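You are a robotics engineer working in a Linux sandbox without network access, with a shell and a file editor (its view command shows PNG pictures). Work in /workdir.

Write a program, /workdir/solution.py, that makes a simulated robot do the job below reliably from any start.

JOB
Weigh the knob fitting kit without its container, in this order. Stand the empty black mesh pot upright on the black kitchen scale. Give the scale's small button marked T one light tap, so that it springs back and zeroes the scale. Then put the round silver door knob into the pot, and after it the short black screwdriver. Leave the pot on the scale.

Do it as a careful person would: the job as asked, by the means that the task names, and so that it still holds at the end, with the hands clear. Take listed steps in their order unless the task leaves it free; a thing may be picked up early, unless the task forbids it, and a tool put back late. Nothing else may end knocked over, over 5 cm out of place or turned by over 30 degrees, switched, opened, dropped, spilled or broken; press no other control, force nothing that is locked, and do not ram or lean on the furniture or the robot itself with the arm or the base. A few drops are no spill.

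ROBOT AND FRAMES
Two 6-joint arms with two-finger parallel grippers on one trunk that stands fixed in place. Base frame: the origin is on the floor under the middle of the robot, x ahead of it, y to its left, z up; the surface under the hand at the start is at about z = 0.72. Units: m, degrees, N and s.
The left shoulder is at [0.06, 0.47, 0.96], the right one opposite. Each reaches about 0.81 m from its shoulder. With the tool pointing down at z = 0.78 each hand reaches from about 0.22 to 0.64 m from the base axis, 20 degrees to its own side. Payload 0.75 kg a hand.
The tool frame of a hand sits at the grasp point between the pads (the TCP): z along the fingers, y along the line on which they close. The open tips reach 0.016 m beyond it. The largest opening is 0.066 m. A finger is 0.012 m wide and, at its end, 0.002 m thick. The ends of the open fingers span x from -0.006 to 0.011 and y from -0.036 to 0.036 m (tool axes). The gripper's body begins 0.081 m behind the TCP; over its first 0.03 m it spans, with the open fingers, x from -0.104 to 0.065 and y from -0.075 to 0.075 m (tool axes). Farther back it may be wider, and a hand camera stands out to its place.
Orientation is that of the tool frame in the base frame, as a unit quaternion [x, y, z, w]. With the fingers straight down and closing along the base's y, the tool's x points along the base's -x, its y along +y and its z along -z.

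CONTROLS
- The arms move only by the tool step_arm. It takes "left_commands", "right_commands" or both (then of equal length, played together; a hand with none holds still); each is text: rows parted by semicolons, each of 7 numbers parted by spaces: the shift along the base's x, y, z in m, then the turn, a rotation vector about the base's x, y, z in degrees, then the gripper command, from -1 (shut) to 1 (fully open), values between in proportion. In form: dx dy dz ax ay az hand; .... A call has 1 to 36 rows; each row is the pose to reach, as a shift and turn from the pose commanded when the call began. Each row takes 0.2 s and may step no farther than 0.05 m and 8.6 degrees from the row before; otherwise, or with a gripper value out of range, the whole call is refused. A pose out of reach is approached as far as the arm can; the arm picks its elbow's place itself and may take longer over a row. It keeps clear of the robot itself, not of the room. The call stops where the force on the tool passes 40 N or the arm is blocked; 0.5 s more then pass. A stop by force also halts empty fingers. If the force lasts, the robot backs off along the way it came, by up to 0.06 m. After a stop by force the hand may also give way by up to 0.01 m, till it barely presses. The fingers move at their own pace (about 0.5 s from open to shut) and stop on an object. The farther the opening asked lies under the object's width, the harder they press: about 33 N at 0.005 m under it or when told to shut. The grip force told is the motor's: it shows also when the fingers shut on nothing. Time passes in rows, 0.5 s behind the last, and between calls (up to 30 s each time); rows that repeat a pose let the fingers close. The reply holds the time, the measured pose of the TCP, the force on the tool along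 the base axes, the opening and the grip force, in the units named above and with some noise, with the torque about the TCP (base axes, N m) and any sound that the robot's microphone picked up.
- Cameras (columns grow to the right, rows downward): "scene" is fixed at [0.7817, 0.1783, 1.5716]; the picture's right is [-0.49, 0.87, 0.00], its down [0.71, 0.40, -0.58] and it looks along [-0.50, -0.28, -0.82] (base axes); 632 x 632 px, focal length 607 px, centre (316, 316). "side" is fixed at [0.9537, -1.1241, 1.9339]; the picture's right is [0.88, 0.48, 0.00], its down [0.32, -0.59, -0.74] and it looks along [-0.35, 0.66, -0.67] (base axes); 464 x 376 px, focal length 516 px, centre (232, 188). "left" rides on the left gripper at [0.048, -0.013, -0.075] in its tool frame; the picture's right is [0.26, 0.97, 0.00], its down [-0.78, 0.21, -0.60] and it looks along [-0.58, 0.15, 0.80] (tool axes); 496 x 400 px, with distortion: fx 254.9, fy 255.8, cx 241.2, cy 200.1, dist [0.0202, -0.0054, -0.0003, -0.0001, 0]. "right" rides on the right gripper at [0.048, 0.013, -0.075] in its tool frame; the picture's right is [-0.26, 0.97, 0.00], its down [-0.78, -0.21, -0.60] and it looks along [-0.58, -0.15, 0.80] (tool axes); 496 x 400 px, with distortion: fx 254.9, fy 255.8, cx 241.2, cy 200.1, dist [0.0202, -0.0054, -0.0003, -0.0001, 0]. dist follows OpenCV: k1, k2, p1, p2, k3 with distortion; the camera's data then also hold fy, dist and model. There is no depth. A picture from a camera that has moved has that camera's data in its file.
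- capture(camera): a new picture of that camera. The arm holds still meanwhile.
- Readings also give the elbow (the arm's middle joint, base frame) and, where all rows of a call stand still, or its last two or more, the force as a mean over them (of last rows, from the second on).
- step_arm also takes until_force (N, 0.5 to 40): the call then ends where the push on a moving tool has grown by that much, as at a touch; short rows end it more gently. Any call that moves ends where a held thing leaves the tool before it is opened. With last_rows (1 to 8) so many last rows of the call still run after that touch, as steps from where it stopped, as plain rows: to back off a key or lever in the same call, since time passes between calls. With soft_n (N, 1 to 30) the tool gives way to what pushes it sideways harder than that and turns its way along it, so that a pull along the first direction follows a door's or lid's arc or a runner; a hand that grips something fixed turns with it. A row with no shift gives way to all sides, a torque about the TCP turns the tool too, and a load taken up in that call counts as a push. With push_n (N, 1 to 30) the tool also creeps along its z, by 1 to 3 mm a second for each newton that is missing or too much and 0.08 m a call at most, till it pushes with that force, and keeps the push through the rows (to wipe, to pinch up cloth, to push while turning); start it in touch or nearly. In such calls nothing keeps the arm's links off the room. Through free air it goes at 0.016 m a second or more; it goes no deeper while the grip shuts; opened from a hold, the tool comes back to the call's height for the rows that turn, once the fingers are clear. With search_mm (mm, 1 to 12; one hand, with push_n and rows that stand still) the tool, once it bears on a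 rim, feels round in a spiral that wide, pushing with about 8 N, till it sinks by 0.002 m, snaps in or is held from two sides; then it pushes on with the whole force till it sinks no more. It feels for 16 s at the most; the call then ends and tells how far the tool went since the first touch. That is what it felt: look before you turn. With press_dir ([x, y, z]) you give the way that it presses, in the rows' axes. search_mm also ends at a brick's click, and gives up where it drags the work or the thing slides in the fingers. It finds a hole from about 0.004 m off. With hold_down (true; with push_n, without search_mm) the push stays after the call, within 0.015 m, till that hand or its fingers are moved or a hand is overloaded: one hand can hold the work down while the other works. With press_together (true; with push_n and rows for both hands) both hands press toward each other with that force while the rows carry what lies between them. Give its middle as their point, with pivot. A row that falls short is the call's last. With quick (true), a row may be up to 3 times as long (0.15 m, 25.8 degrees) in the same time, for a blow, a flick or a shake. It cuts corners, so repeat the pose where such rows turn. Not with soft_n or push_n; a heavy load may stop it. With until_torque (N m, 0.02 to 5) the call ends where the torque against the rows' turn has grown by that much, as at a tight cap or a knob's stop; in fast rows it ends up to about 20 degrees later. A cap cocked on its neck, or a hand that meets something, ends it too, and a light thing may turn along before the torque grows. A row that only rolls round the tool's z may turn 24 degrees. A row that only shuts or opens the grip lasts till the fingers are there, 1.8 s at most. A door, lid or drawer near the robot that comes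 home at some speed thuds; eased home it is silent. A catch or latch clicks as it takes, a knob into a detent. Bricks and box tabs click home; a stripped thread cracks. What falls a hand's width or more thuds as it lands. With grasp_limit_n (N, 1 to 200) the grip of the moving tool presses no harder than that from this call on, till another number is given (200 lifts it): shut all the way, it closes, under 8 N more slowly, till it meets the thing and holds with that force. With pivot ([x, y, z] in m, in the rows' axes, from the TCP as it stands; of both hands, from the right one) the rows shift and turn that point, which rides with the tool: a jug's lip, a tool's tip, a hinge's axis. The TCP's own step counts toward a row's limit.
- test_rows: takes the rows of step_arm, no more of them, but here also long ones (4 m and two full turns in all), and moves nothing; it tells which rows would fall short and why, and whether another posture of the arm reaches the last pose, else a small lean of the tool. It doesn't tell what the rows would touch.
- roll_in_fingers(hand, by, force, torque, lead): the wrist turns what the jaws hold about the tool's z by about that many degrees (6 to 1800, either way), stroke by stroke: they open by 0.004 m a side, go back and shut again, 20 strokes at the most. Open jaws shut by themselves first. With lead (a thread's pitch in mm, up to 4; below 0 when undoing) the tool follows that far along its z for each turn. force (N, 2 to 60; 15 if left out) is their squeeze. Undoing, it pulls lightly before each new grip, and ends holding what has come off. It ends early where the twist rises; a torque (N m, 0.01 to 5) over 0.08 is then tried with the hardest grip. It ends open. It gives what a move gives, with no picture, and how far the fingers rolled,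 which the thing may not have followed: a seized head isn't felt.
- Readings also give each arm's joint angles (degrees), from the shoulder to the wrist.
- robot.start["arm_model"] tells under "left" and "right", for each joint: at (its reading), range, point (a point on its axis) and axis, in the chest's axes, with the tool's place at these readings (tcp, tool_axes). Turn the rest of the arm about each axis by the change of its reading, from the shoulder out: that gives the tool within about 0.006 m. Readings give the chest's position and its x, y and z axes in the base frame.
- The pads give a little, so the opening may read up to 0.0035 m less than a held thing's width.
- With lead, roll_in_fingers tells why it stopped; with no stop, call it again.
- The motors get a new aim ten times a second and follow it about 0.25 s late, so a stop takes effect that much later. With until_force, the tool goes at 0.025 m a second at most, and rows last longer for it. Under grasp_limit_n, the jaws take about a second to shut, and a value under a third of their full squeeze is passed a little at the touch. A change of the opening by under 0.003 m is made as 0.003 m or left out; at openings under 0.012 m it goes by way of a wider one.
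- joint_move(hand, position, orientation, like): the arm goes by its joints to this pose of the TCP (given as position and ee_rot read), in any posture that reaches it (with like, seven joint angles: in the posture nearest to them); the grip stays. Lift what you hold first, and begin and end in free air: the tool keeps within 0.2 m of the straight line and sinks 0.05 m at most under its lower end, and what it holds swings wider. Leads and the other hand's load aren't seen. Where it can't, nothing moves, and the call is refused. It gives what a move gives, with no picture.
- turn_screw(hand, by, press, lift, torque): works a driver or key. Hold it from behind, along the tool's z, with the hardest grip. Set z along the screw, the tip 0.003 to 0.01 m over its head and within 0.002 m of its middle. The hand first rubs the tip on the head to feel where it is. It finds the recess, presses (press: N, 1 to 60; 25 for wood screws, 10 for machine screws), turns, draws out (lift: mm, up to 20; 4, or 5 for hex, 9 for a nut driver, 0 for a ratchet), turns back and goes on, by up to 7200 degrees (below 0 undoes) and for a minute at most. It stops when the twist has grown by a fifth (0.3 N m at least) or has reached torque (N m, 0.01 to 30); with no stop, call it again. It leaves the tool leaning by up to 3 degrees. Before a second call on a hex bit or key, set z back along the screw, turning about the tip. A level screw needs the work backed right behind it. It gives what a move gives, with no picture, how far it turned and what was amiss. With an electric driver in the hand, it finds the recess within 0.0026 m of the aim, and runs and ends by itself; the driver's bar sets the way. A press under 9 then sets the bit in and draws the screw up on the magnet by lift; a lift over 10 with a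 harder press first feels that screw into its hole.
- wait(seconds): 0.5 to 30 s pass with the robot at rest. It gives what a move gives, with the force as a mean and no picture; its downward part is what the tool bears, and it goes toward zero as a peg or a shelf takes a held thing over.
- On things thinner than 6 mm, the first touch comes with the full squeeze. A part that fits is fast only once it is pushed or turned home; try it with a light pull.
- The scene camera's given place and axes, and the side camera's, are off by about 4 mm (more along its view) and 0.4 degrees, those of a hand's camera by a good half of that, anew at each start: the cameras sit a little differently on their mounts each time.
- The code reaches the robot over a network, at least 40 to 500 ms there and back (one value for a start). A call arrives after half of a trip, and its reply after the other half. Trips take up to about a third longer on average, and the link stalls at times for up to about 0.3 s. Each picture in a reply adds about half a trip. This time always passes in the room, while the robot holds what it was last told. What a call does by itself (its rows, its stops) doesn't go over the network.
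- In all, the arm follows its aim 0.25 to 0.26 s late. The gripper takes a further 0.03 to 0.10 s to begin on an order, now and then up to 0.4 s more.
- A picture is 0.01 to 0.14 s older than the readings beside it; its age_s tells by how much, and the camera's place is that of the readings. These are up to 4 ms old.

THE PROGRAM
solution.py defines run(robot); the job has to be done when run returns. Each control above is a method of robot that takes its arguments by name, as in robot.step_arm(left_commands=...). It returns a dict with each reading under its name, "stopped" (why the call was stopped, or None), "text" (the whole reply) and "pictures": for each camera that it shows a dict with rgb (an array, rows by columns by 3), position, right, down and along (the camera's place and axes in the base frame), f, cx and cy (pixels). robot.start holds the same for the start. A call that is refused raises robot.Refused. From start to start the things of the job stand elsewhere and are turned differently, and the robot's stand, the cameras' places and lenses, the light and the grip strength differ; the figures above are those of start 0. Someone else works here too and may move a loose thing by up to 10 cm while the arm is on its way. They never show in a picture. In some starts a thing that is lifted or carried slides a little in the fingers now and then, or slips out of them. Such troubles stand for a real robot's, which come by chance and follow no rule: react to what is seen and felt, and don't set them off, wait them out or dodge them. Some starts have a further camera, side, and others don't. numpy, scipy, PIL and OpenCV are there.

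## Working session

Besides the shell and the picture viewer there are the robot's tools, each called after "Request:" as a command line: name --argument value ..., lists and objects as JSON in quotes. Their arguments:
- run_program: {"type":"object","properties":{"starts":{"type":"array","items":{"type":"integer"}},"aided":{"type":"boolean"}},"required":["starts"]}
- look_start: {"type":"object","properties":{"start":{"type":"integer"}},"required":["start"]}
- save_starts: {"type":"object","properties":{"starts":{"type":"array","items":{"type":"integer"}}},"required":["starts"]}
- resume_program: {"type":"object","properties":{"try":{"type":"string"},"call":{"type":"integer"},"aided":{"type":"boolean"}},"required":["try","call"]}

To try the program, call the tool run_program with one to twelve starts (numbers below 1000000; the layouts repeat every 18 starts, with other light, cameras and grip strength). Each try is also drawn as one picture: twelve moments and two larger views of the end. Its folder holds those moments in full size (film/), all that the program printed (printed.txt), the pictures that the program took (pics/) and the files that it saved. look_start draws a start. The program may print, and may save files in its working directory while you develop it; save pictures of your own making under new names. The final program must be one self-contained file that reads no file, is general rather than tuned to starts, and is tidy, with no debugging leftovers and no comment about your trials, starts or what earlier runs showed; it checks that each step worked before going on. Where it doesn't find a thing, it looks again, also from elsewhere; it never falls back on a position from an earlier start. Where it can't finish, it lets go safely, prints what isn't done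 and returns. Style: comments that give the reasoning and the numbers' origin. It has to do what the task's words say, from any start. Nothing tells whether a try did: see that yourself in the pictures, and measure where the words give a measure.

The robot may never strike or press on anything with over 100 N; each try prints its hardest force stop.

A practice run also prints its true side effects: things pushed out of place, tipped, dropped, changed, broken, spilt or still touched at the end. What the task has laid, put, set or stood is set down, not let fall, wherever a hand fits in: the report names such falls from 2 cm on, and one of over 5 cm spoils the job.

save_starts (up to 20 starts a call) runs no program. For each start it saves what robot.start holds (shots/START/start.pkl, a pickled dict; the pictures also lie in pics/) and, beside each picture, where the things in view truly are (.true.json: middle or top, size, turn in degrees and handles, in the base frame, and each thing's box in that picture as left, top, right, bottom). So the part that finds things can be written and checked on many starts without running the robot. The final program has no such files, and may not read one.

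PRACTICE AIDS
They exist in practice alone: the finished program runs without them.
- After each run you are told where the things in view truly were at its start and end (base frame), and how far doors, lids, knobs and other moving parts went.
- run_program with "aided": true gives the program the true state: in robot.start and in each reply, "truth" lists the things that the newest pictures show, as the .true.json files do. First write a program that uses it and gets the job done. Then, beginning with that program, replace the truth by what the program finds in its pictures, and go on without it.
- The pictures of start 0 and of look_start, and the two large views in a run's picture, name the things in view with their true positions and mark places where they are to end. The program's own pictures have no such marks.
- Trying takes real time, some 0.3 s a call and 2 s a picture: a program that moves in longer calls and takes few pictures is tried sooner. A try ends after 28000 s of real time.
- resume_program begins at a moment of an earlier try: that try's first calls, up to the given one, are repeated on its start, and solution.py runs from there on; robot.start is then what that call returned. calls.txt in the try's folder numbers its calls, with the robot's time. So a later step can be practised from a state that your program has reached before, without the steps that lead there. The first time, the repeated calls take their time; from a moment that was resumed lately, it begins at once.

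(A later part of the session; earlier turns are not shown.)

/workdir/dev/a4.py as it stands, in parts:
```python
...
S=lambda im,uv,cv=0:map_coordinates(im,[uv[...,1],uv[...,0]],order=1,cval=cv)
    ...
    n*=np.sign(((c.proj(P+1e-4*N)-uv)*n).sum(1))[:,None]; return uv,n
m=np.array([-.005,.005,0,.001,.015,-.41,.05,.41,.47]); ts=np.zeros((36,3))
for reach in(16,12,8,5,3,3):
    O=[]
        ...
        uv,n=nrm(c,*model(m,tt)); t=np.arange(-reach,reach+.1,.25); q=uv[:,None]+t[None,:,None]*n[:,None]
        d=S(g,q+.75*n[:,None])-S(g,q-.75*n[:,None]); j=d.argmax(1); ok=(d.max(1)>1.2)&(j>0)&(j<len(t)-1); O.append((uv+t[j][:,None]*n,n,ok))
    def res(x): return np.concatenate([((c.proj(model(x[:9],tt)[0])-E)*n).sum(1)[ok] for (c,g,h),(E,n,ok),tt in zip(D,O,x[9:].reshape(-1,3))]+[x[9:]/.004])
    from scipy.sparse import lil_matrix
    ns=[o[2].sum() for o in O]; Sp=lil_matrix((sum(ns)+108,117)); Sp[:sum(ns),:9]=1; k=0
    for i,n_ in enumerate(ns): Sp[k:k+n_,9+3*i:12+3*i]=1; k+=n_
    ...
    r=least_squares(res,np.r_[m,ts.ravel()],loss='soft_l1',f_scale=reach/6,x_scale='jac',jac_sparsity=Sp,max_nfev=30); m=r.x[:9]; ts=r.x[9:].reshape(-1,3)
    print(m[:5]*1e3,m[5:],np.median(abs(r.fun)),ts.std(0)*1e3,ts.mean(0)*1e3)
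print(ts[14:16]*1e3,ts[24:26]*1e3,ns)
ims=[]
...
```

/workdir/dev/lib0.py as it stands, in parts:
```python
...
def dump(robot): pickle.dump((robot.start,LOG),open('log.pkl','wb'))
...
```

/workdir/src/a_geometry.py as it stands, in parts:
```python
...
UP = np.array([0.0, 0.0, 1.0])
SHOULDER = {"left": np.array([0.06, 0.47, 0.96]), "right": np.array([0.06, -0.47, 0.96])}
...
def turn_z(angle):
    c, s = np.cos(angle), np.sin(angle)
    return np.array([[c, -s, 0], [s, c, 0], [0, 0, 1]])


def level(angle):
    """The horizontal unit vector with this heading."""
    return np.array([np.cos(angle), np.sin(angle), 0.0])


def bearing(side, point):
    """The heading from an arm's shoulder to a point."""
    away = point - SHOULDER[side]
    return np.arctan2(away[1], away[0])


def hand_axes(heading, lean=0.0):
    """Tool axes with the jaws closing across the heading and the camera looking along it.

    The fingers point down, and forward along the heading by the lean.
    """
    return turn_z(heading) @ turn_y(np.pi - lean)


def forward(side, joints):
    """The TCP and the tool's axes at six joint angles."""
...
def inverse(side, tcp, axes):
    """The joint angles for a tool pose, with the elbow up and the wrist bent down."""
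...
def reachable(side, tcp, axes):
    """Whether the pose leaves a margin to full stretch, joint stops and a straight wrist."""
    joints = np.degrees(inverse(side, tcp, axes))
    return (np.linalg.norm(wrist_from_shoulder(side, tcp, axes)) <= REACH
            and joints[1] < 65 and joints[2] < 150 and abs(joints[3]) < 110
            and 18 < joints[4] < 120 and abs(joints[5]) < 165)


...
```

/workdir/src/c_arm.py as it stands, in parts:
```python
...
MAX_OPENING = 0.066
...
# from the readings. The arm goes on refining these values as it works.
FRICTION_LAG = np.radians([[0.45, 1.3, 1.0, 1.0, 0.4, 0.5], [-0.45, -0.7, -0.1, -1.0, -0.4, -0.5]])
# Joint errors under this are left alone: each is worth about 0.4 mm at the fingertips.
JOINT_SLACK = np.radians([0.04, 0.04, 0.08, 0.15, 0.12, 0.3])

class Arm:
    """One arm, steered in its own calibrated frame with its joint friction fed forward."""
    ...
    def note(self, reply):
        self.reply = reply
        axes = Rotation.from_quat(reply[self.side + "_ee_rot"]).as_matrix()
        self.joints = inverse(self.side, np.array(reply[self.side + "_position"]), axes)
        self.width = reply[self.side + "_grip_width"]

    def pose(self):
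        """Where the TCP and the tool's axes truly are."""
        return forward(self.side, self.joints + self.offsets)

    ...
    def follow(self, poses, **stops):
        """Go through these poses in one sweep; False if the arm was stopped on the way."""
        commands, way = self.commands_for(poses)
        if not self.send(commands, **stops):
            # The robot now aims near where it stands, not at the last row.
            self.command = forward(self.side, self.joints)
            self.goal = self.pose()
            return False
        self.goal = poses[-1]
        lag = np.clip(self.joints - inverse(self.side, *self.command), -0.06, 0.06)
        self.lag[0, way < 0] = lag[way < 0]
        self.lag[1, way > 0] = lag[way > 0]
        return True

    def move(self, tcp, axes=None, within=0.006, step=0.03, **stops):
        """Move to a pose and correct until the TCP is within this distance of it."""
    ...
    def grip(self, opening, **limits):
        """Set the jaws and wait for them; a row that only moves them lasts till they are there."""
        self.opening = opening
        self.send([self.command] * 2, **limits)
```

View /workdir/dev/v.png

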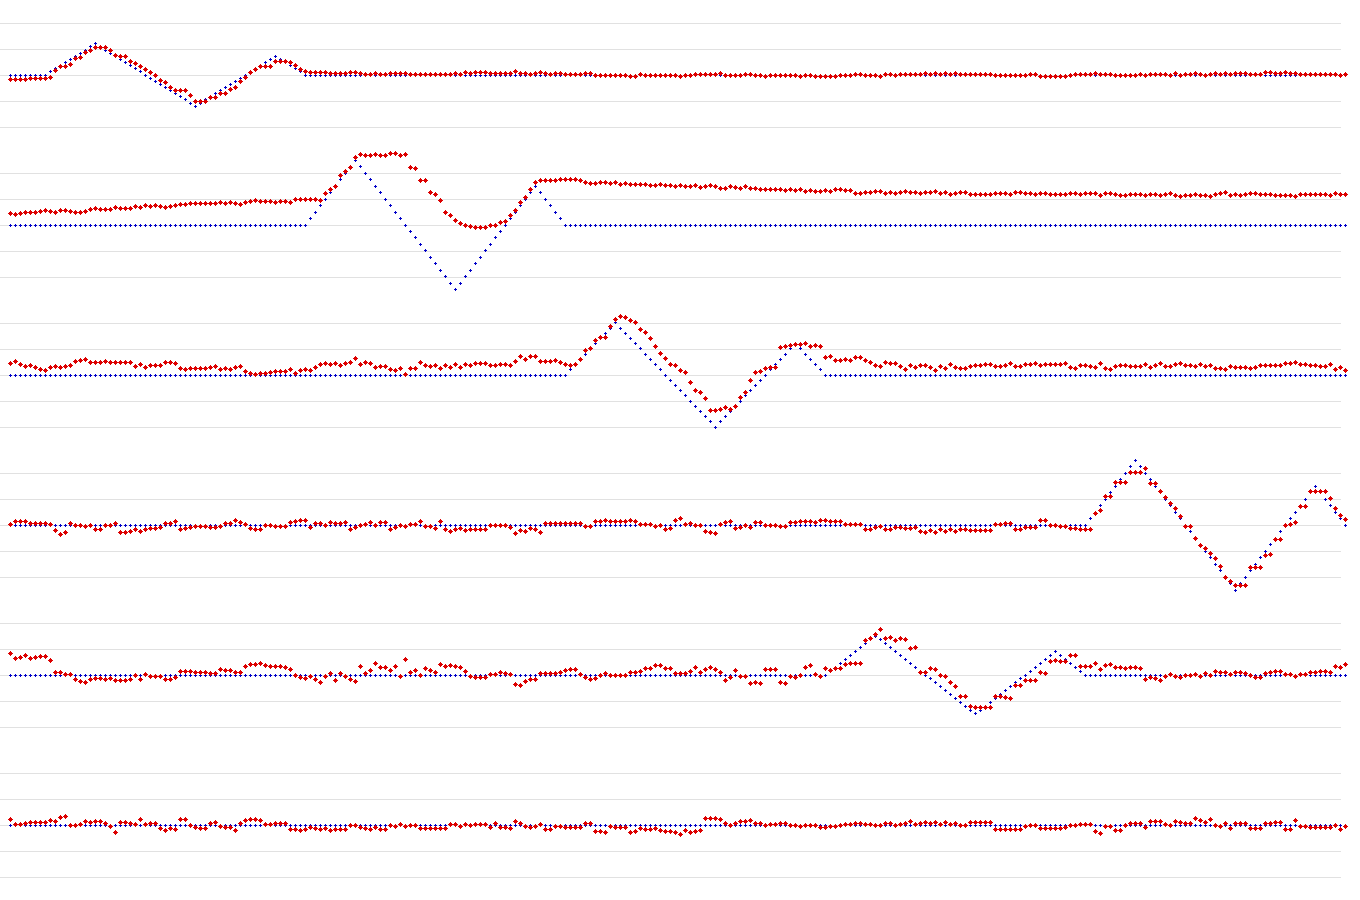

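```bash
cd /workdir
python3 - <<'E'
s=open('/workdir/dev/a4.py').read()
s=s.replace("m=np.array([-.005,.005,0,.001,.015,-.41,.05,.41,.47])","m=np.array([-.0014,.008,0,.002,.016,-.37,.11,.25,.45])")
s=s.replace("for reach in(16,12,8,5,3,3)","for reach in(10,8,5,3,3)")
s=s.replace("ok=(d.max(1)>1.2)&","ok=(d.max(1)>1.5)&(S(g,uv+(t[j][:,None]+3)*n)>9.5)&(S(g,uv+(t[j][:,None]-6)*n)<8)&")
s=s.replace("+[x[9:]/.004])","+[x[9:]/.004,(x[[3,4]]-[.002,.016])/1e-5])").replace("sum(ns)+108,117));","sum(ns)+110,117)); Sp[-2:,:9]=1;")
s=s.replace("print(ts[14:16]*1e3,ts[24:26]*1e3,ns)","print(ts[14:16]*1e3,ts[24:26]*1e3)").replace("    print(m[:5]","    if reach==3: print(m[:5]")
open('/workdir/dev/a4.py','w').write(s)
E
python3 dev/a4.py
```

```text
[-1.17  8.57  0.15  2.   16.  ] [-0.37  0.1   0.19  0.49] 0.15005785022933435 [1.81 1.29 2.05] [ 0.14 -0.04  0.06]
[-1.18  8.57  0.16  2.   16.  ] [-0.37  0.11  0.19  0.49] 0.14645986406077383 [1.81 1.28 2.05] [ 0.14 -0.04  0.06]
[[-1.5   0.07  2.02]
 [-0.64  2.2   0.85]] [[-2.55 -0.52  2.  ]
 [-0.17 -1.26 -0.64]]
```

```bash
cd /workdir; cat > src/b_views.py <<'E'

# ---------------------------------------------------------------- cameras

# The hand cameras' nominal place and rotation vector (degrees) in the tool frame,
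# from the cameras' data and the tool readings beside them.
MOUNTS = {"left": ([0.04776, -0.01253, -0.07477], [-31.144, -23.955, 72.452]),
          "right": ([0.04780, 0.01258, -0.07529], [-25.667, -33.379, 100.805])}
# The middle of the fingertips' end edge in the tool frame, measured in the hand cameras.
FINGERTIPS = np.array([0.0037, 0.0, 0.016])
# Sections of the wedge-shaped fingers, measured in the pictures:
# tool z, lowest and highest x, and how far the outer face lies outside the opening.
FINGER_SECTIONS = [(0.016, -0.002, 0.009, 0.002), (-0.006, -0.010, 0.016, 0.013),
                   (-0.029, -0.019, 0.024, 0.024), (-0.042, -0.025, 0.032, 0.026),
                   (-0.052, -0.025, 0.030, 0.027)]


def unit(vectors):
    return vectors / np.linalg.norm(vectors, axis=-1, keepdims=True)


def finger_corners(opening, side):
    """The corners of one finger (side -1 or 1) in the tool frame."""
    return np.array([[x, side * (opening / 2 + y), z] for z, low, high, thick in FINGER_SECTIONS
                     for x in (low, high) for y in (0.0, thick)])


def sample(image, pixels, outside=0.0):
    return map_coordinates(image, [pixels[..., 1], pixels[..., 0]], order=1, cval=outside)


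class View:
    """A picture with its camera's geometry and the images that the searches work on."""

    def __init__(self, picture):
        self.eye = np.array(picture["position"], float)
        axes = np.array([picture["right"], picture["down"], picture["along"]], float).T
        self.axes = Rotation.from_matrix(axes).as_matrix()
        self.focal = np.array([picture["f"], picture.get("fy", picture["f"])])
        self.centre = np.array([picture["cx"], picture["cy"]])
        self.radial = np.array(picture.get("dist", [0.0, 0.0]), float)[:2]
        self.rgb = picture["rgb"]
        colour = cv2.GaussianBlur(self.rgb.astype(np.float32), (0, 0), 0.8)
        # The root evens out the contrast of edges in light and in shade.
        self.light = np.sqrt(colour.mean(axis=2))
        # Red over blue sets the wood off from grey, black and silver things in any light;
        # the added 25 keeps the grain of black pixels from counting as colour.
        self.warmth = np.log((colour[..., 0] + 25) / (colour[..., 2] + 25))
        self.hidden = np.ones(self.light.shape, np.float32)
        self.hidden[2:-2, 2:-2] = 0

    def project(self, points):
        local = (points - self.eye) @ self.axes
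        flat = local[..., :2] / np.maximum(local[..., 2:], 1e-3)
        radius2 = np.minimum((flat**2).sum(axis=-1, keepdims=True), 2.0)   # beyond the corners
        return flat * (1 + self.radial[0] * radius2 + self.radial[1] * radius2**2) * self.focal + self.centre

    def sees(self, points):
        return sample(self.hidden, self.project(points), 1.0) == 0

    def trace(self, outline):
        """An outline's pixels and its unit normals in the picture, toward the lighter side."""
        points, tangents, lighter = outline
        pixels = self.project(points)
        normals = unit((self.project(points + 1e-4 * tangents) - pixels)[..., ::-1] * [1, -1])
        toward = self.project(points + 1e-4 * lighter) - pixels
        return pixels, normals * np.where((normals * toward).sum(axis=-1, keepdims=True) < 0, -1, 1)


class HandView(View):
    """A hand camera's picture, placed by the arm's calibration, with the fingers masked."""

    def __init__(self, picture, side, opening, offsets, mount):
        super().__init__(picture)
        self.side, self.opening = side, opening
        self.nominal = np.array(MOUNTS[side][0])
        self.turn = Rotation.from_rotvec(MOUNTS[side][1], degrees=True).as_matrix()
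        tool = self.axes @ self.turn.T
        self.joints = inverse(side, self.eye - tool @ self.nominal, tool)
        self.place(offsets, mount)
        self.border = self.hidden.copy()
        for finger in (-1, 1):
            self.hide(self.from_tool(finger_corners(opening, finger)))

    def place(self, offsets, mount):
        self.tcp, self.tool = forward(self.side, self.joints + offsets)
        self.eye = self.from_tool(self.nominal + mount)
        self.axes = self.tool @ self.turn
        return self

    def from_tool(self, points):
        return self.tcp + points @ self.tool.T

    def hide(self, points):
        """Mask the convex body with these corners, and 4 pixels round it."""
        hull = cv2.convexHull(np.clip(self.project(points), -4000, 4000).astype(np.int32))
        cv2.fillConvexPoly(self.hidden, hull, 1.0)
        cv2.polylines(self.hidden, [hull], True, 1.0, 8)


# ---------------------------------------------------------------- fitting outlines to edges

def flat_outline(points, lighter):
    """A horizontal outline: its points, tangents and the way to its lighter side."""
    return points, np.cross(UP, lighter), lighter


def join(*outlines):
    return tuple(np.concatenate(parts) for parts in zip(*outlines))


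def pick(outline, chosen):
    return tuple(part[chosen] for part in outline)


def circle(centre, radius, count, sign=1):
    """A horizontal circle that is lighter outside (sign 1) or inside (sign -1)."""
    angles = np.arange(count) * 2 * np.pi / count
    outward = np.stack([np.cos(angles), np.sin(angles), np.zeros(count)], axis=1)
    return flat_outline(centre + radius * outward, sign * outward)


def rounded_box(centre, yaw, half, corner, spacing, sign=1):
    """A horizontal rectangle with rounded corners."""
    points, outward = [], []
    for quarter in range(4):
        out, along = level(quarter * np.pi / 2), level((quarter + 1) * np.pi / 2)
        depth, length = half[quarter % 2], half[1 - quarter % 2] - max(corner, 0.002)
        for shift in np.linspace(-length, length, int(2 * length / spacing) + 1):
            points.append(depth * out + shift * along)
            outward.append(out)
        for angle in np.radians([15, 35, 55, 75]) if corner else []:
            outward.append(level(quarter * np.pi / 2 + angle))
            points.append((depth - corner) * out + length * along + corner * outward[-1])
    frame = turn_z(yaw).T
    return flat_outline(centre + np.array(points) @ frame, sign * np.array(outward) @ frame)


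def edge_shifts(view, image, pixels, normals, reach, least):
    """How far along each normal the steepest rise lies, and where a clear one was found."""
    steps = np.arange(-reach, reach + 0.01, 0.25)
    line = pixels[:, None] + steps[:, None] * normals[:, None]
    rise = sample(image, line + 0.75 * normals[:, None]) - sample(image, line - 0.75 * normals[:, None])
    rise[sample(view.hidden, line, 1.0) > 0] = 0
    best = rise.argmax(axis=1)
    peak = np.take_along_axis(rise, np.clip(best[:, None] + [-1, 0, 1], 0, len(steps) - 1), axis=1)
    return steps[best], (peak[:, 1] > least) & (best > 0) & (best < len(steps) - 1) & (peak.min(axis=1) > 0)


def edge_scores(view, image, pixels, normals, blur, full):
    """How well outlines (any leading axes) lie on rising edges, from 0 to 1 for each."""
    smooth = cv2.GaussianBlur(image, (0, 0), blur)
    rows, columns = np.gradient(smooth)
    index = np.rint(pixels).astype(int)
    u = np.clip(index[..., 0], 0, image.shape[1] - 1)
    v = np.clip(index[..., 1], 0, image.shape[0] - 1)
    seen = view.hidden[v, u] == 0
    # A step of height h has a slope of 0.4 h / blur once blurred.
    rise = (columns[v, u] * normals[..., 0] + rows[v, u] * normals[..., 1]) * blur / 0.4
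    total = (np.clip(rise / full, -0.5, 1) * seen).sum(axis=-1)
    return total / np.maximum(seen.sum(axis=-1), 0.5 * seen.shape[-1])


def fit_edges(model, start, expected, spread, reaches, least):
    """Fit parameters so that outlines lie on the edges near them.

    model(values) gives a list of (view, image, outline); expected and spread are what is
    known beforehand. Returns the values, the share of the points in view that lie within
    1.2 pixels of an edge, and the share of all points that are in view.
    """
    values = np.array(start, float)
    for reach in reaches:
        targets = []
        for view, image, outline in model(values):
            pixels, normals = view.trace(outline)
            shifts, found = edge_shifts(view, image, pixels, normals, reach, least)
            targets.append((pixels + shifts[:, None] * normals, normals, found))

        def misfit(trial):
            errors = np.concatenate([((view.project(outline[0]) - edge) * normals).sum(axis=1)[found]
                                     for (view, _, outline), (edge, normals, found)
                                     in zip(model(trial), targets)])
            # Cauchy's loss shrugs off wrong edges. Neighbouring points err alike,
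            # so each counts as if it were good to only 1.5 pixels.
            scale = reach / 4
            robust = np.sign(errors) * scale * np.sqrt(np.log1p((errors / scale)**2))
            return np.concatenate([robust / 1.5, (trial - expected) / spread])

        values = least_squares(misfit, values, x_scale=spread, max_nfev=12).x
    hits, seen = [], []
    for view, image, outline in model(values):
        shifts, found = edge_shifts(view, image, *view.trace(outline), 2.5, least)
        hits.append(found & (np.abs(shifts) < 1.2))
        seen.append(view.sees(outline[0]))
    hits, seen = np.concatenate(hits), np.concatenate(seen)
    return values, hits.sum() / max(seen.sum(), 1), seen.mean()

E
cat > src/d_calib.py <<'E'

# ---------------------------------------------------------------- calibration

def finger_outline():
    """The open fingers' edges that stand against the background, in the tool frame."""
    points, tangents, lighter = [], [], []
    for side in (-1, 1):
        low = FINGERTIPS + [-0.0049, side * MAX_OPENING / 2, 0]
        high = FINGERTIPS + [0.0049, side * MAX_OPENING / 2, 0]
        # Where each edge starts, how it runs and which side of it is open: fitted to pictures.
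        for start, run, open_side in (
                (low, 0.04 * np.array([-0.37, 0.11 * side, -1]), [-1, -side, 0]),
                (high + [0, 0.002 * side, 0], 0.03 * np.array([0.19, 0.49 * side, -1]), [1, 0.2 * side, 0.5]),
                (low, high - low, [0, -side, 0])):
            for part in np.linspace(0.1, 0.9, 12):
                points.append(start + part * run)
                tangents.append(unit(run))
                lighter.append(open_side)
    return np.array(points), np.array(tangents), np.array(lighter, float)


def fit_mount(view):
    """The camera's shift on its mount, from where the open fingers show; None if unclear."""
    points, tangents, lighter = finger_outline()
    bare = copy.copy(view)
    bare.hidden, bare.eye, bare.axes = view.border, view.nominal, view.turn
    mount, support, _ = fit_edges(lambda shift: [(bare, bare.light, (points - shift, tangents, lighter))],
                                  np.zeros(3), np.zeros(3), np.full(3, 0.002), (14, 8, 4, 3), 1.2)
    return mount if support > 0.8 else None


def fit_offsets(views, scale, mount):
    """The joint offsets that put the scale's outline on its edges in all views.

    The scale's place came from a fixed camera, so it may give by that camera's error.
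    """
    def model(values):
        moved = scale + [*values[6:8], 0, values[8]]
        return [(view.place(values[:6], mount), view.light, scale_outline(moved, eye))
                for view, eye in zip(views, eyes)]

    eyes = [view.eye for view in views]
    # The wrist's three offsets make most of the error in angle, up to 6 degrees:
    # try them all before fitting.
    steps = np.radians(np.arange(-6, 6.1, 1.2))
    trials = np.array([[0, 0, 0, a, b, c] for a in steps for b in steps for c in steps])
    scores = 0
    for view, eye in zip(views, eyes):
        outline = scale_outline(scale, eye)
        pixels, normals = zip(*(view.place(trial, mount).trace(outline) for trial in trials))
        scores += edge_scores(view, view.light, np.array(pixels), np.array(normals), 4.0, 4.0)
    spread = np.array([*np.radians([0.8, 0.8, 0.8, 2.5, 2.5, 2.5]), 0.007, 0.007, np.radians(0.7)])
    values, support, _ = fit_edges(model, [*trials[np.argmax(scores)], 0, 0, 0], np.zeros(9), spread,
                                   (16, 10, 6, 4, 3), 0.8)
    return values[:6], scale + [*values[6:8], 0, values[8]], support
E
python3 - <<'E'
s=open('/workdir/src/c_arm.py').read()
s=s.replace("FRICTION_LAG = np.radians([[0.45, 1.3, 1.0, 1.0, 0.4, 0.5], [-0.45, -0.7, -0.1, -1.0, -0.4, -0.5]])","FRICTION_LAG = np.radians([[0.15, 2.3, 0.7, 0.15, 0.25, 0.15], [-0.15, 0.0, 0.0, -0.15, -0.25, -0.15]])")
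s=s.replace("""# Joint errors under this are left alone: each is worth about 0.4 mm at the fingertips.
JOINT_SLACK = np.radians([0.04, 0.04, 0.08, 0.15, 0.12, 0.3])""","""# Joint errors under this are left alone: the motors wobble by about as much.
JOINT_SLACK = np.radians([0.05, 0.15, 0.15, 0.2, 0.15, 0.3])""")
s=s.replace("""        lag = np.clip(self.joints - inverse(self.side, *self.command), -0.06, 0.06)
        self.lag[0, way < 0] = lag[way < 0]
        self.lag[1, way > 0] = lag[way > 0]
        return True
""","""        # Sag shifts both directions' lag alike; only part is taken up, because of the wobble.
        lag = self.joints - inverse(self.side, *self.command)
        surprise = np.clip(lag - np.where(way > 0, self.lag[1], self.lag[0]), -0.02, 0.02) * (way != 0)
        self.lag += surprise * (0.3 + 0.3 * np.array([way < 0, way > 0]))
        return True

    def transfer(self, tcp, axes):
        \"\"\"Swing through free air by the joints; after that the command is known exactly.\"\"\"
        joints = inverse(self.side, tcp, axes) - self.offsets
        self.command = forward(self.side, joints - self.lag.mean(axis=0))
        # The left arm's joints count mirrored, and the readings hold a third joint that is fixed.
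        mirror = [-1, 1, 1, -1, 1, -1] if self.side == "left" else 1
        self.note(self.robot.joint_move(
            hand=self.side, position=self.command[0].tolist(),
            orientation=Rotation.from_matrix(self.command[1]).as_quat().tolist(),
            like=np.insert(np.degrees(joints * mirror), 2, 0.0).tolist()))
        self.goal = (tcp, axes)
""")
open('/workdir/src/c_arm.py','w').write(s)
E
cat > dev/e5.py <<'E'
import pickle
np.set_printoptions(precision=1, suppress=True, linewidth=160)
def scale_outline(scale, eye):
    top=scale[:3]+[0,0,.018]
    rim=rounded_box(top,scale[3],(.11,.085),.02,.008)
    rim=pick(rim,((eye-rim[0])*rim[2]).sum(1)<.01)
    return join(rim,rounded_box(top-.088*level(scale[3]),scale[3],(.013,.031),0,.003,-1))
def least_lean(side,pts,lo=0):
    for lean in np.radians(np.arange(lo,45,1.)):
        if all(reachable(side,p,hand_axes(bearing(side,p),lean)) for p in pts): return lean
def tipto(A,tip,axes=None,within=.002,step=.01):
    axes=A.goal[1] if axes is None else axes
    r=A.move(tip-axes@FINGERTIPS,axes,within,step)
    if not r: print('STOP',A.reply['stopped'],A.reply['text'].split('\n')[1])
def tip(A): p,R=A.pose(); return p+R@FINGERTIPS
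def run(robot):
    T={t['name']:t for t in robot.start['truth']}; LOG=[]; out=open('o.txt','w')
    def P(*a): print(*a,file=out,flush=True)
    cap=robot.capture
    def snap(A,tag):
        cam=A if isinstance(A,str) else A.side; rep=cap(camera=cam); pic=rep['pictures'][cam]
        LOG.append(dict(tag=tag,cam=cam,pic=pic,truth=rep['truth'],**({} if isinstance(A,str) else dict(w=A.width,off=A.offsets,mount=A.mount,base=A.base))))
        pickle.dump(LOG,open('log.pkl','wb'))
        return View(pic) if isinstance(A,str) else HandView(pic,cam,A.width,A.offsets,A.mount)
    def tr(n): return [t for t in LOG[-1]['truth'] if t['name']==n][0]
    scale=np.array([*T['kitchen scale']['centre'][:2],.72,0]); L=Arm(robot,'left'); R=Arm(robot,'right')
    park=lambda A:np.array([.36,SHOULDER[A.side][1]*.85,.98])
    for A in(R,L):
        A.base=np.zeros(3); A.transfer(park(A),hand_axes(0)); m=fit_mount(snap(A,'mount')); P(A.side,'mount',None if m is None else m*1e3)
        if m is not None: A.mount=m
    for A in(L,R):
        V=[]; b=bearing(A.side,scale[:3]); d=np.linalg.norm(scale[:2]-SHOULDER[A.side][:2])
        for back,z,lean,dh in((.11,.94,0,0),(.16,.89,25,0)):
            p=np.r_[scale[:2],z]-max(back,d-.56)*level(b); A.move(p,hand_axes(b+np.radians(dh),np.radians(lean)),.01); V.append(snap(A,'calib'))
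        A.offsets,sc2,sup=fit_offsets(V,scale,A.mount); A.base=sc2[:3]-scale[:3]; A.goal=A.pose(); P(A.side,np.degrees(A.offsets),A.base*1e3,'%.2f'%sup)
        if A is L: A.move(park(A),hand_axes(0),.02)
    pot=np.array([*T['pen pot']['centre'][:2],.72]); spot=scale[:3]+[.018-.012,.02,.018]
    lean=least_lean('right',[q+R.base+[0,0,z] for q in(pot,spot) for z in(.09,.15)],5); P('lean',np.degrees(lean))
    def wall(c): b=bearing('right',c); return c+R.base+.039*level(b+np.pi/2)+[0,0,.098-.022],hand_axes(b,lean)
    w,ax=wall(pot); tipto(R,w+[0,0,.11]-.03*level(bearing('right',pot)),ax,.005,.03); snap(R,'pot far'); tipto(R,w+[0,0,.045],ax); snap(R,'pot near')
    R.grip(.03); tipto(R,w); snap(R,'pot at'); R.grip(0.,grasp_limit_n=20); P('pot w',R.width,R.reply['right_finger_force']); snap(R,'pot held')
    tipto(R,w+[0,0,.045],None,.004); snap(R,'pot lifted'); snap('scene','pot lifted'); P(tr('pen pot'))
    w,ax=wall(spot); tipto(R,w+[0,0,.03],ax,.003,.02); snap(R,'pot over'); tipto(R,w+[0,0,.012])
    for dz in(9,6,3,0,-3,-6):
        tipto(R,w+[0,0,dz*1e-3],None,.1); P('down',dz,(tip(R)-w)*1e3,R.reply['right_wrist_force'])
    snap('scene','pot down'); R.grip(.025); tipto(R,w+[0,0,.05],None,.005); snap(R,'pot left'); snap('scene','pot left'); P(tr('pen pot'),spot); pot=np.array([*tr('pen pot')['centre'][:2],.738])
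    btn=np.array(T['kitchen scale tare button']['handles'][0])+R.base; b=bearing('right',btn); ax=hand_axes(b,np.radians(18))
    tipto(R,btn+[0,0,.14]-.04*level(b),ax,.01,.03); snap(R,'btn far'); tipto(R,btn+[0,0,.07]-.03*level(b),ax,.005,.02); snap(R,'btn mid'); R.grip(0.); tipto(R,btn+[0,0,.03]); snap(R,'btn near'); tipto(R,btn+[0,0,.01]); snap(R,'btn close'); P('tip',(tip(R)-btn)*1e3)
    for dz in(6,4,2,0,-2,-4,-6):
        tipto(R,btn+[0,0,dz*1e-3],None,.1); snap('scene','press'); now=tr('kitchen scale tare button')['now']; P('press',dz,(tip(R)-btn)*1e3,R.reply['right_wrist_force'],now)
        if now>.0015: break
    tipto(R,btn+[0,0,.07]-.03*level(b),ax,.005,.02); snap(R,'tared'); snap('scene','tared'); tipto(R,btn+[0,0,.16]-.06*level(b),ax,.02,.03); R.move(park(R),hand_axes(0),.02)
    kn=np.array([*T['spare door knob']['centre'][:2],.72])+L.base; pot=pot+L.base
    lean=least_lean('left',[kn+[0,0,.035],kn+[0,0,.1],pot+[0,0,.07],pot+[0,0,.16]],0); P('lean',np.degrees(lean)); b=bearing('left',kn); ax=hand_axes(b,lean)
    tipto(L,kn+[0,0,.14]-.03*level(b),ax,.005,.03); snap(L,'knob far'); tipto(L,kn+[0,0,.05],ax); snap(L,'knob near'); L.grip(.036); tipto(L,kn+[0,0,.02]); snap(L,'knob at'); L.grip(0.); P('knob w',L.width,L.reply['left_finger_force'],(tip(L)-kn)*1e3); snap(L,'knob held')
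    tipto(L,kn+[0,0,.17],None,.01,.02); snap(L,'knob lifted'); b=bearing('left',pot); ax=hand_axes(b,lean)
    tipto(L,pot+[0,0,.16]-.05*level(b),ax,.005,.03); snap(L,'knob far'); tipto(L,pot+[0,0,.135],ax); snap(L,'knob over')
    for d in(0,.02,.028,.034,.04,.046):
        tipto(L,pot+[0,0,.098-d]+level(b)*(.5*d*(np.tan(lean+.38)+np.tan(lean-.3))*.8),ax); snap(L,'knob in'); P('in',d,(tip(L)-pot)*1e3,L.reply['left_wrist_force'],{k:tr('pen pot')[k] for k in('centre','tilt')})
    snap('scene','knob in'); L.grip(.021); snap(L,'knob let go'); tipto(L,pot+[0,0,.15],ax,.005); L.grip(.066); snap(L,'knob left'); snap('scene','knob left')
    sd=T['stubby screwdriver']; c=np.array(sd['centre'])+L.base; hd=np.radians(sd['yaw'])+np.pi; shaft=c-.03*level(hd)
    th=np.radians(30); ax=hand_axes(hd,th); g=shaft+.008*ax[:,2]; P('reach',reachable('left',g-ax@FINGERTIPS,ax))
    tipto(L,shaft+[0,0,.17],hand_axes(bearing('left',c),.1),.01,.03); snap(L,'sd far'); tipto(L,g+[0,0,.1]-.03*level(hd),ax,.01,.03); snap(L,'sd mid'); tipto(L,g-.045*ax[:,2],ax); snap(L,'sd near')
    L.grip(.03); tipto(L,g); snap(L,'sd at'); L.grip(0.,grasp_limit_n=200); P('sd w',L.width,L.reply['left_finger_force']); snap(L,'sd held'); tipto(L,g+[0,0,.2],None,.01,.02); snap(L,'sd lifted')
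    for dh in np.radians([170,-170,160,-160,150,-150,140,-140,130,-130,120,-120]):
        ax=hand_axes(b+dh,np.radians(-35))
        if all(reachable('left',pot+[0,0,z]-.02*level(b+dh),ax) for z in(.09,.2)): break
    P('dh',np.degrees(dh)); o=pot-.022*level(b+dh)
    tipto(L,o+[0,0,.19],ax,.003,.03); snap(L,'sd over'); snap('scene','sd over')
    for z in(.15,.12,.1,.092,.084):
        tipto(L,o+[0,0,z],ax); snap(L,'sd in'); P('in',z,(tip(L)-o)*1e3,L.reply['left_wrist_force'],{k:tr('pen pot')[k] for k in('centre','tilt')})
    snap('scene','sd in'); L.grip(.018); snap(L,'sd let go'); tipto(L,o+[0,0,.19],ax,.01); L.grip(.066); snap(L,'sd left'); L.move(park(L),hand_axes(0),.02); snap('scene','end'); P(tr('stubby screwdriver'))
E
cat src/a_geometry.py src/b_views.py src/c_arm.py src/d_calib.py dev/e5.py > solution.py
```

```text
(no output)
```

Request:
run_program --starts '[9]' --aided true

```text
start 9: the program crashed; ended at 9 s after 8 calls; force stops 0; side effects: none; picture: runs/006_start9/film.png
truly, at the start (base frame, m): pen pot middle [0.418, -0.283, 0.769], turned -35.0 degrees; kitchen scale pan top [0.468, -0.1, 0.738], turned -90.0 degrees; kitchen scale tare button middle [0.364, -0.155, 0.739], slid to -0.0 (shut 0.0, open 0.002); spare door knob middle [0.523, 0.058, 0.734], turned -23.0 degrees; stubby screwdriver middle [0.479, 0.213, 0.736], turned -133.0 degrees; kitchen scale middle [0.45, -0.1, 0.729], turned -90.0 degrees
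truly, at the end (base frame, m): pen pot middle [0.418, -0.283, 0.769], turned -35.0 degrees; kitchen scale pan top [0.468, -0.1, 0.738], turned -90.0 degrees; kitchen scale tare button middle [0.364, -0.155, 0.739], slid to -0.0 (shut 0.0, open 0.002); spare door knob middle [0.523, 0.058, 0.734], turned -23.0 degrees; stubby screwdriver middle [0.479, 0.213, 0.736], turned -133.0 degrees; kitchen scale middle [0.45, -0.1, 0.729], turned -90.0 degrees; padded batten middle [0.75, 0.045, 0.743], turned -91.0 degrees
truly, parts that move: kitchen scale tare button slides from 0 (shut) to 2 (open) mm: -0 at the start, -0 to -0 on the way, -0 at the end; screwdriver forward button slides from 0 (shut) to 3 (open) mm: -0 at the start, -0 to -0 on the way, -0 at the end; screwdriver reverse button slides from 0 (shut) to 3 (open) mm: -0 at the start, -0 to -0 on the way, -0 at the end; screwdriver bit holder turns from 0 (shut) to 360 (open) degrees: 0 at the start, 0 to 0 on the way, 0 at the end
ne 274, in fit_edges
    values = least_squares(misfit, values, x_scale=spread, max_nfev=12).x
             ~~~~~~~~~~~~~^^^^^^^^^^^^^^^^^^^^^^^^^^^^^^^^^^^^^^^^^^^^^
    return func(*args, **kwargs)
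    result = trf(vector_fun.fun, vector_fun.jac, x0, f0, J0, lb, ub, ftol, xtol,
                 gtol, max_nfev, x_scale, loss_function, tr_solver,
                 tr_options.copy(), verbose, callback=callback_wrapped)
    return trf_no_bounds(
        fun, jac, x0, f0, J0, ftol, xtol, gtol, max_nfev, x_scale,
        loss_function, tr_solver, tr_options, verbose, callback=callback)
    f_new = fun(x_new)
    self._update_fun()
    ~~~~~~~~~~~~~~~~^^
    self.f = self.fun_wrapped(xp_copy(self.x))
             ~~~~~~~~~~~~~~~~^^^^^^^^^^^^^^^^^
    return np.atleast_1d(self.fun(x))
                         ~~~~~~~~^^^
    return self.f(x, *self.args, **self.kwargs)
           ~~~~~~^^^^^^^^^^^^^^^^^^^^^^^^^^^^^^
  File "solution.py", line 265, in misfit
    errors = np.concatenate([((view.project(outline[0]) - edge) * normals).sum(axis=1)[found]
                               ~~~~~~~~~~~~~~~~~~~~~~~~~^~~~~~
ValueError: operands could not be broadcast together with shapes (108,2) (125,2)
```

```bash
cd /workdir; cat runs/006_start9/o.txt | tr -s ' ' | cut -c1-170
```

```text
right mount [2.8 0. 2.2]
left mount [-0.7 0.1 -1.4]
```

```bash
cd /workdir; python3 - <<'E'
s=open('/workdir/src/b_views.py').read()
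s=s.replace('''def circle(centre''','''def placed(outline, place):
    """An outline given in a thing's own frame, with the thing at x, y, z and yaw."""
    frame = turn_z(place[3]).T
    return outline[0] @ frame + place[:3], outline[1] @ frame, outline[2] @ frame


def eye_from(place, view):
    """The camera's position in the frame of a thing at this place."""
    return (view.eye - place[:3]) @ turn_z(place[3])


def circle(centre''')
s=s.replace("def rounded_box(centre, yaw, half,","def rounded_box(centre, half,").replace("""    frame = turn_z(yaw).T
    return flat_outline(centre + np.array(points) @ frame, sign * np.array(outward) @ frame)""","""    return flat_outline(np.array(points) + centre, sign * np.array(outward))""")
open('/workdir/src/b_views.py','w').write(s)
s=open('/workdir/src/d_calib.py').read()
s=s.replace("""scale_outline(moved, eye))
                for view, eye in zip(views, eyes)]

    eyes = [view.eye for view in views]""","""placed(outline, moved))
                for view, outline in zip(views, outlines)]

    outlines = [scale_outline(eye_from(scale, view)) for view in views]""")
s=s.replace("""    for view, eye in zip(views, eyes):
        outline = scale_outline(scale, eye)
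""","""    for view, outline in zip(views, outlines):
        outline = placed(outline, scale)
""")
open('/workdir/src/d_calib.py','w').write(s)
s=open('/workdir/dev/e5.py').read()
a=s.index("def scale_outline"); b=s.index("def least_lean")
s=s[:a]+'''def scale_outline(eye):
    rim=rounded_box([0,0,.018],(.11,.085),.02,.008)
    rim=pick(rim,((eye-rim[0])*rim[2]).sum(1)<.01)
    return join(rim,rounded_box([-.088,0,.018],(.013,.031),0,.003,-1))
'''+s[b:]
open('/workdir/dev/e5.py','w').write(s)
E
cat src/a_geometry.py src/b_views.py src/c_arm.py src/d_calib.py dev/e5.py > solution.py
```

```text
(no output)
```

Request:
run_program --starts '[9]' --aided true

```text
start 9: the program ran to its end; ended at 160 s after 167 calls; force stops 3, the hardest at 46 N; side effects: pot tipped; picture: runs/007_start9/film.png
truly, at the start (base frame, m): pen pot middle [0.418, -0.283, 0.769], turned -35.0 degrees; kitchen scale pan top [0.468, -0.1, 0.738], turned -90.0 degrees; kitchen scale tare button middle [0.364, -0.155, 0.739], slid to -0.0 (shut 0.0, open 0.002); spare door knob middle [0.523, 0.058, 0.734], turned -23.0 degrees; stubby screwdriver middle [0.479, 0.213, 0.736], turned -133.0 degrees; kitchen scale middle [0.45, -0.1, 0.729], turned -90.0 degrees
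truly, at the end (base frame, m): pen pot middle [0.41, -0.112, 0.778], turned -120.0 degrees; kitchen scale pan top [0.468, -0.1, 0.738], turned -90.0 degrees; kitchen scale tare button middle [0.364, -0.155, 0.739], slid to -0.0 (shut 0.0, open 0.002); spare door knob middle [0.509, 0.124, 0.734], turned -77.0 degrees; stubby screwdriver middle [0.479, 0.215, 0.736], turned -144.0 degrees; screwdriver reverse button middle [0.657, 0.408, 0.763], slid to -0.0 (shut 0.0, open 0.003); screwdriver bit holder middle [0.647, 0.48, 0.741], turned to 0.0 degrees (shut 0.0, open 360.0); cordless screwdriver middle [0.661, 0.386, 0.741], turned 8.0 degrees; kitchen scale middle [0.45, -0.1, 0.729], turned -90.0 degrees; screwdriver battery middle [0.671, 0.31, 0.741], turned 8.0 degrees; sponge middle [0.45, 0.74, 0.736]
truly, parts that move: kitchen scale tare button slides from 0 (shut) to 2 (open) mm: -0 at the start, -0 to 1.8 on the way, -0 at the end; screwdriver forward button slides from 0 (shut) to 3 (open) mm: -0 at the start, -0 to -0 on the way, -0 at the end; screwdriver reverse button slides from 0 (shut) to 3 (open) mm: -0 at the start, -0 to -0 on the way, -0 at the end; screwdriver bit holder turns from 0 (shut) to 360 (open) degrees: 0 at the start, 0 to 0 on the way, 0 at the end
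STOP stopped in row 1 (left hand): the force on the tool passed its limit at 40 N (the readings are from after the stop); the commanded pose is now the measured one left_position: [0.4762, -0.0878, 0.8126]
STOP stopped in row 1 (left hand): the force on the tool passed its limit at 40 N (the readings are from after the stop); the commanded pose is now the measured one left_position: [0.4683, -0.0764, 0.9208]
STOP stopped in row 6 (left hand): the force on the tool passed its limit at 46 N (the readings are from after the stop); the commanded pose is now the measured one left_position: [0.4326, 0.203, 0.7374]
STOP None left_position: [0.468, 0.0371, 0.882]
STOP None left_position: [0.4431, 0.0331, 0.7752]
STOP None left_position: [0.4414, 0.0352, 0.7676]
STOP None left_position: [0.4388, 0.0388, 0.7555]
STOP None left_position: [0.4374, 0.0414, 0.7507]
STOP None left_position: [0.4342, 0.0453, 0.7391]
STOP None left_position: [0.4385, 0.035, 0.7564]
```

```bash
cd /workdir; cat runs/007_start9/o.txt | tr -s ' ' | cut -c1-170
```

```text
right mount [2.8 0. 2.2]
left mount [-0.7 0.1 -1.4]
left [-0.8 -0.5 -0.7 3.8 -1.3 -0.1] [7.7 2.6 0. ] 0.56
right [ 0.4 -1.3 0.8 0.6 -0.4 -2.1] [0.6 1.1 0. ] 0.99
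lean 5.0
pot w 0.0042 17.3
{'name': 'pen pot', 'centre': [0.42, -0.282, 0.816], 'size': [0.08, 0.08, 0.098], 'yaw': -35.0, 'tilt': 0, 'foot_top_z': [0.766, 0.865]}
down 9 [ 0.3 1.1 10.6] [2.7, 4.5, 3.2]
down 6 [0.6 0.3 7.8] [0.1, 2.4, 3.0]
down 3 [ 0.6 -0.4 4.1] [-1.1, 0.7, 4.6]
down 0 [1.2 0.3 0.9] [-0.5, -1.4, 3.3]
down -3 [-0. 0.4 -1.3] [2.2, 1.4, 4.3]
down -6 [ 0.7 1.4 -2.3] [4.3, 6.4, 9.3]
{'name': 'pen pot', 'centre': [0.459, -0.079, 0.787], 'size': [0.08, 0.08, 0.098], 'yaw': -18.0, 'tilt': 0, 'foot_top_z': [0.738, 0.836]} [ 0.5 -0.1 0.7]
tip [-1.1 -0.4 9.6]
press 6 [0.2 0.7 6. ] [-8.6, -7.0, 6.2] 0.0001
press 4 [ 0.7 -0.6 4.6] [-0.8, -0.3, 5.8] 0.0018
lean 32.0
knob w 0.0 23.1 [ 0.4 -1. 20.7]
in 0 [-0.3 -0.9 97.3] [18.2, -23.9, -3.0] {'centre': [0.459, -0.079, 0.787], 'tilt': 0}
in 0.02 [ 8.2 -9.4 79.3] [-18.6, 23.9, 3.6] {'centre': [0.458, -0.079, 0.787], 'tilt': 0}
in 0.028 [ 12. -16.1 72.5] [-18.7, 24.1, 8.0] {'centre': [0.453, -0.081, 0.787], 'tilt': 0}
in 0.034 [ 14.6 -20.6 72.5] [15.0, -22.0, 29.2] {'centre': [0.456, -0.086, 0.787], 'tilt': 1}
in 0.04 [ 17.6 -22.1 72.6] [7.2, -8.3, -0.9] {'centre': [0.455, -0.09, 0.787], 'tilt': 0}
in 0.046 [ 16.4 -20.8 71.6] [10.1, -12.9, 13.8] {'centre': [0.454, -0.091, 0.788], 'tilt': 1}
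reach True
sd w 0.0 22.8
dh -119.99999999999999
in 0.15 [-28.5 106.8 39.2] [3.9, -5.8, 4.0] {'centre': [0.409, -0.113, 0.777], 'tilt': 90}
in 0.12 [-30.1 108.8 31.5] [4.1, -6.9, 4.2] {'centre': [0.41, -0.112, 0.778], 'tilt': 90}
in 0.1 [-32.5 111.9 19.2] [5.7, -8.5, 2.6] {'centre': [0.41, -0.112, 0.778], 'tilt': 90}
in 0.092 [-33.8 114.4 14.3] [4.2, -5.3, 5.1] {'centre': [0.41, -0.112, 0.778], 'tilt': 90}
in 0.084 [-36.8 118. 2.4] [5.4, -8.8, 2.1] {'centre': [0.41, -0.112, 0.778], 'tilt': 90}
{'name': 'stubby screwdriver', 'centre': [0.479, 0.215, 0.736], 'size': [0.095, 0.036, 0.033], 'yaw': -144.0, 'tilt': 0, 'foot_top_z': [0.72, 0.753], 'handles': [[0.5, 0.
```

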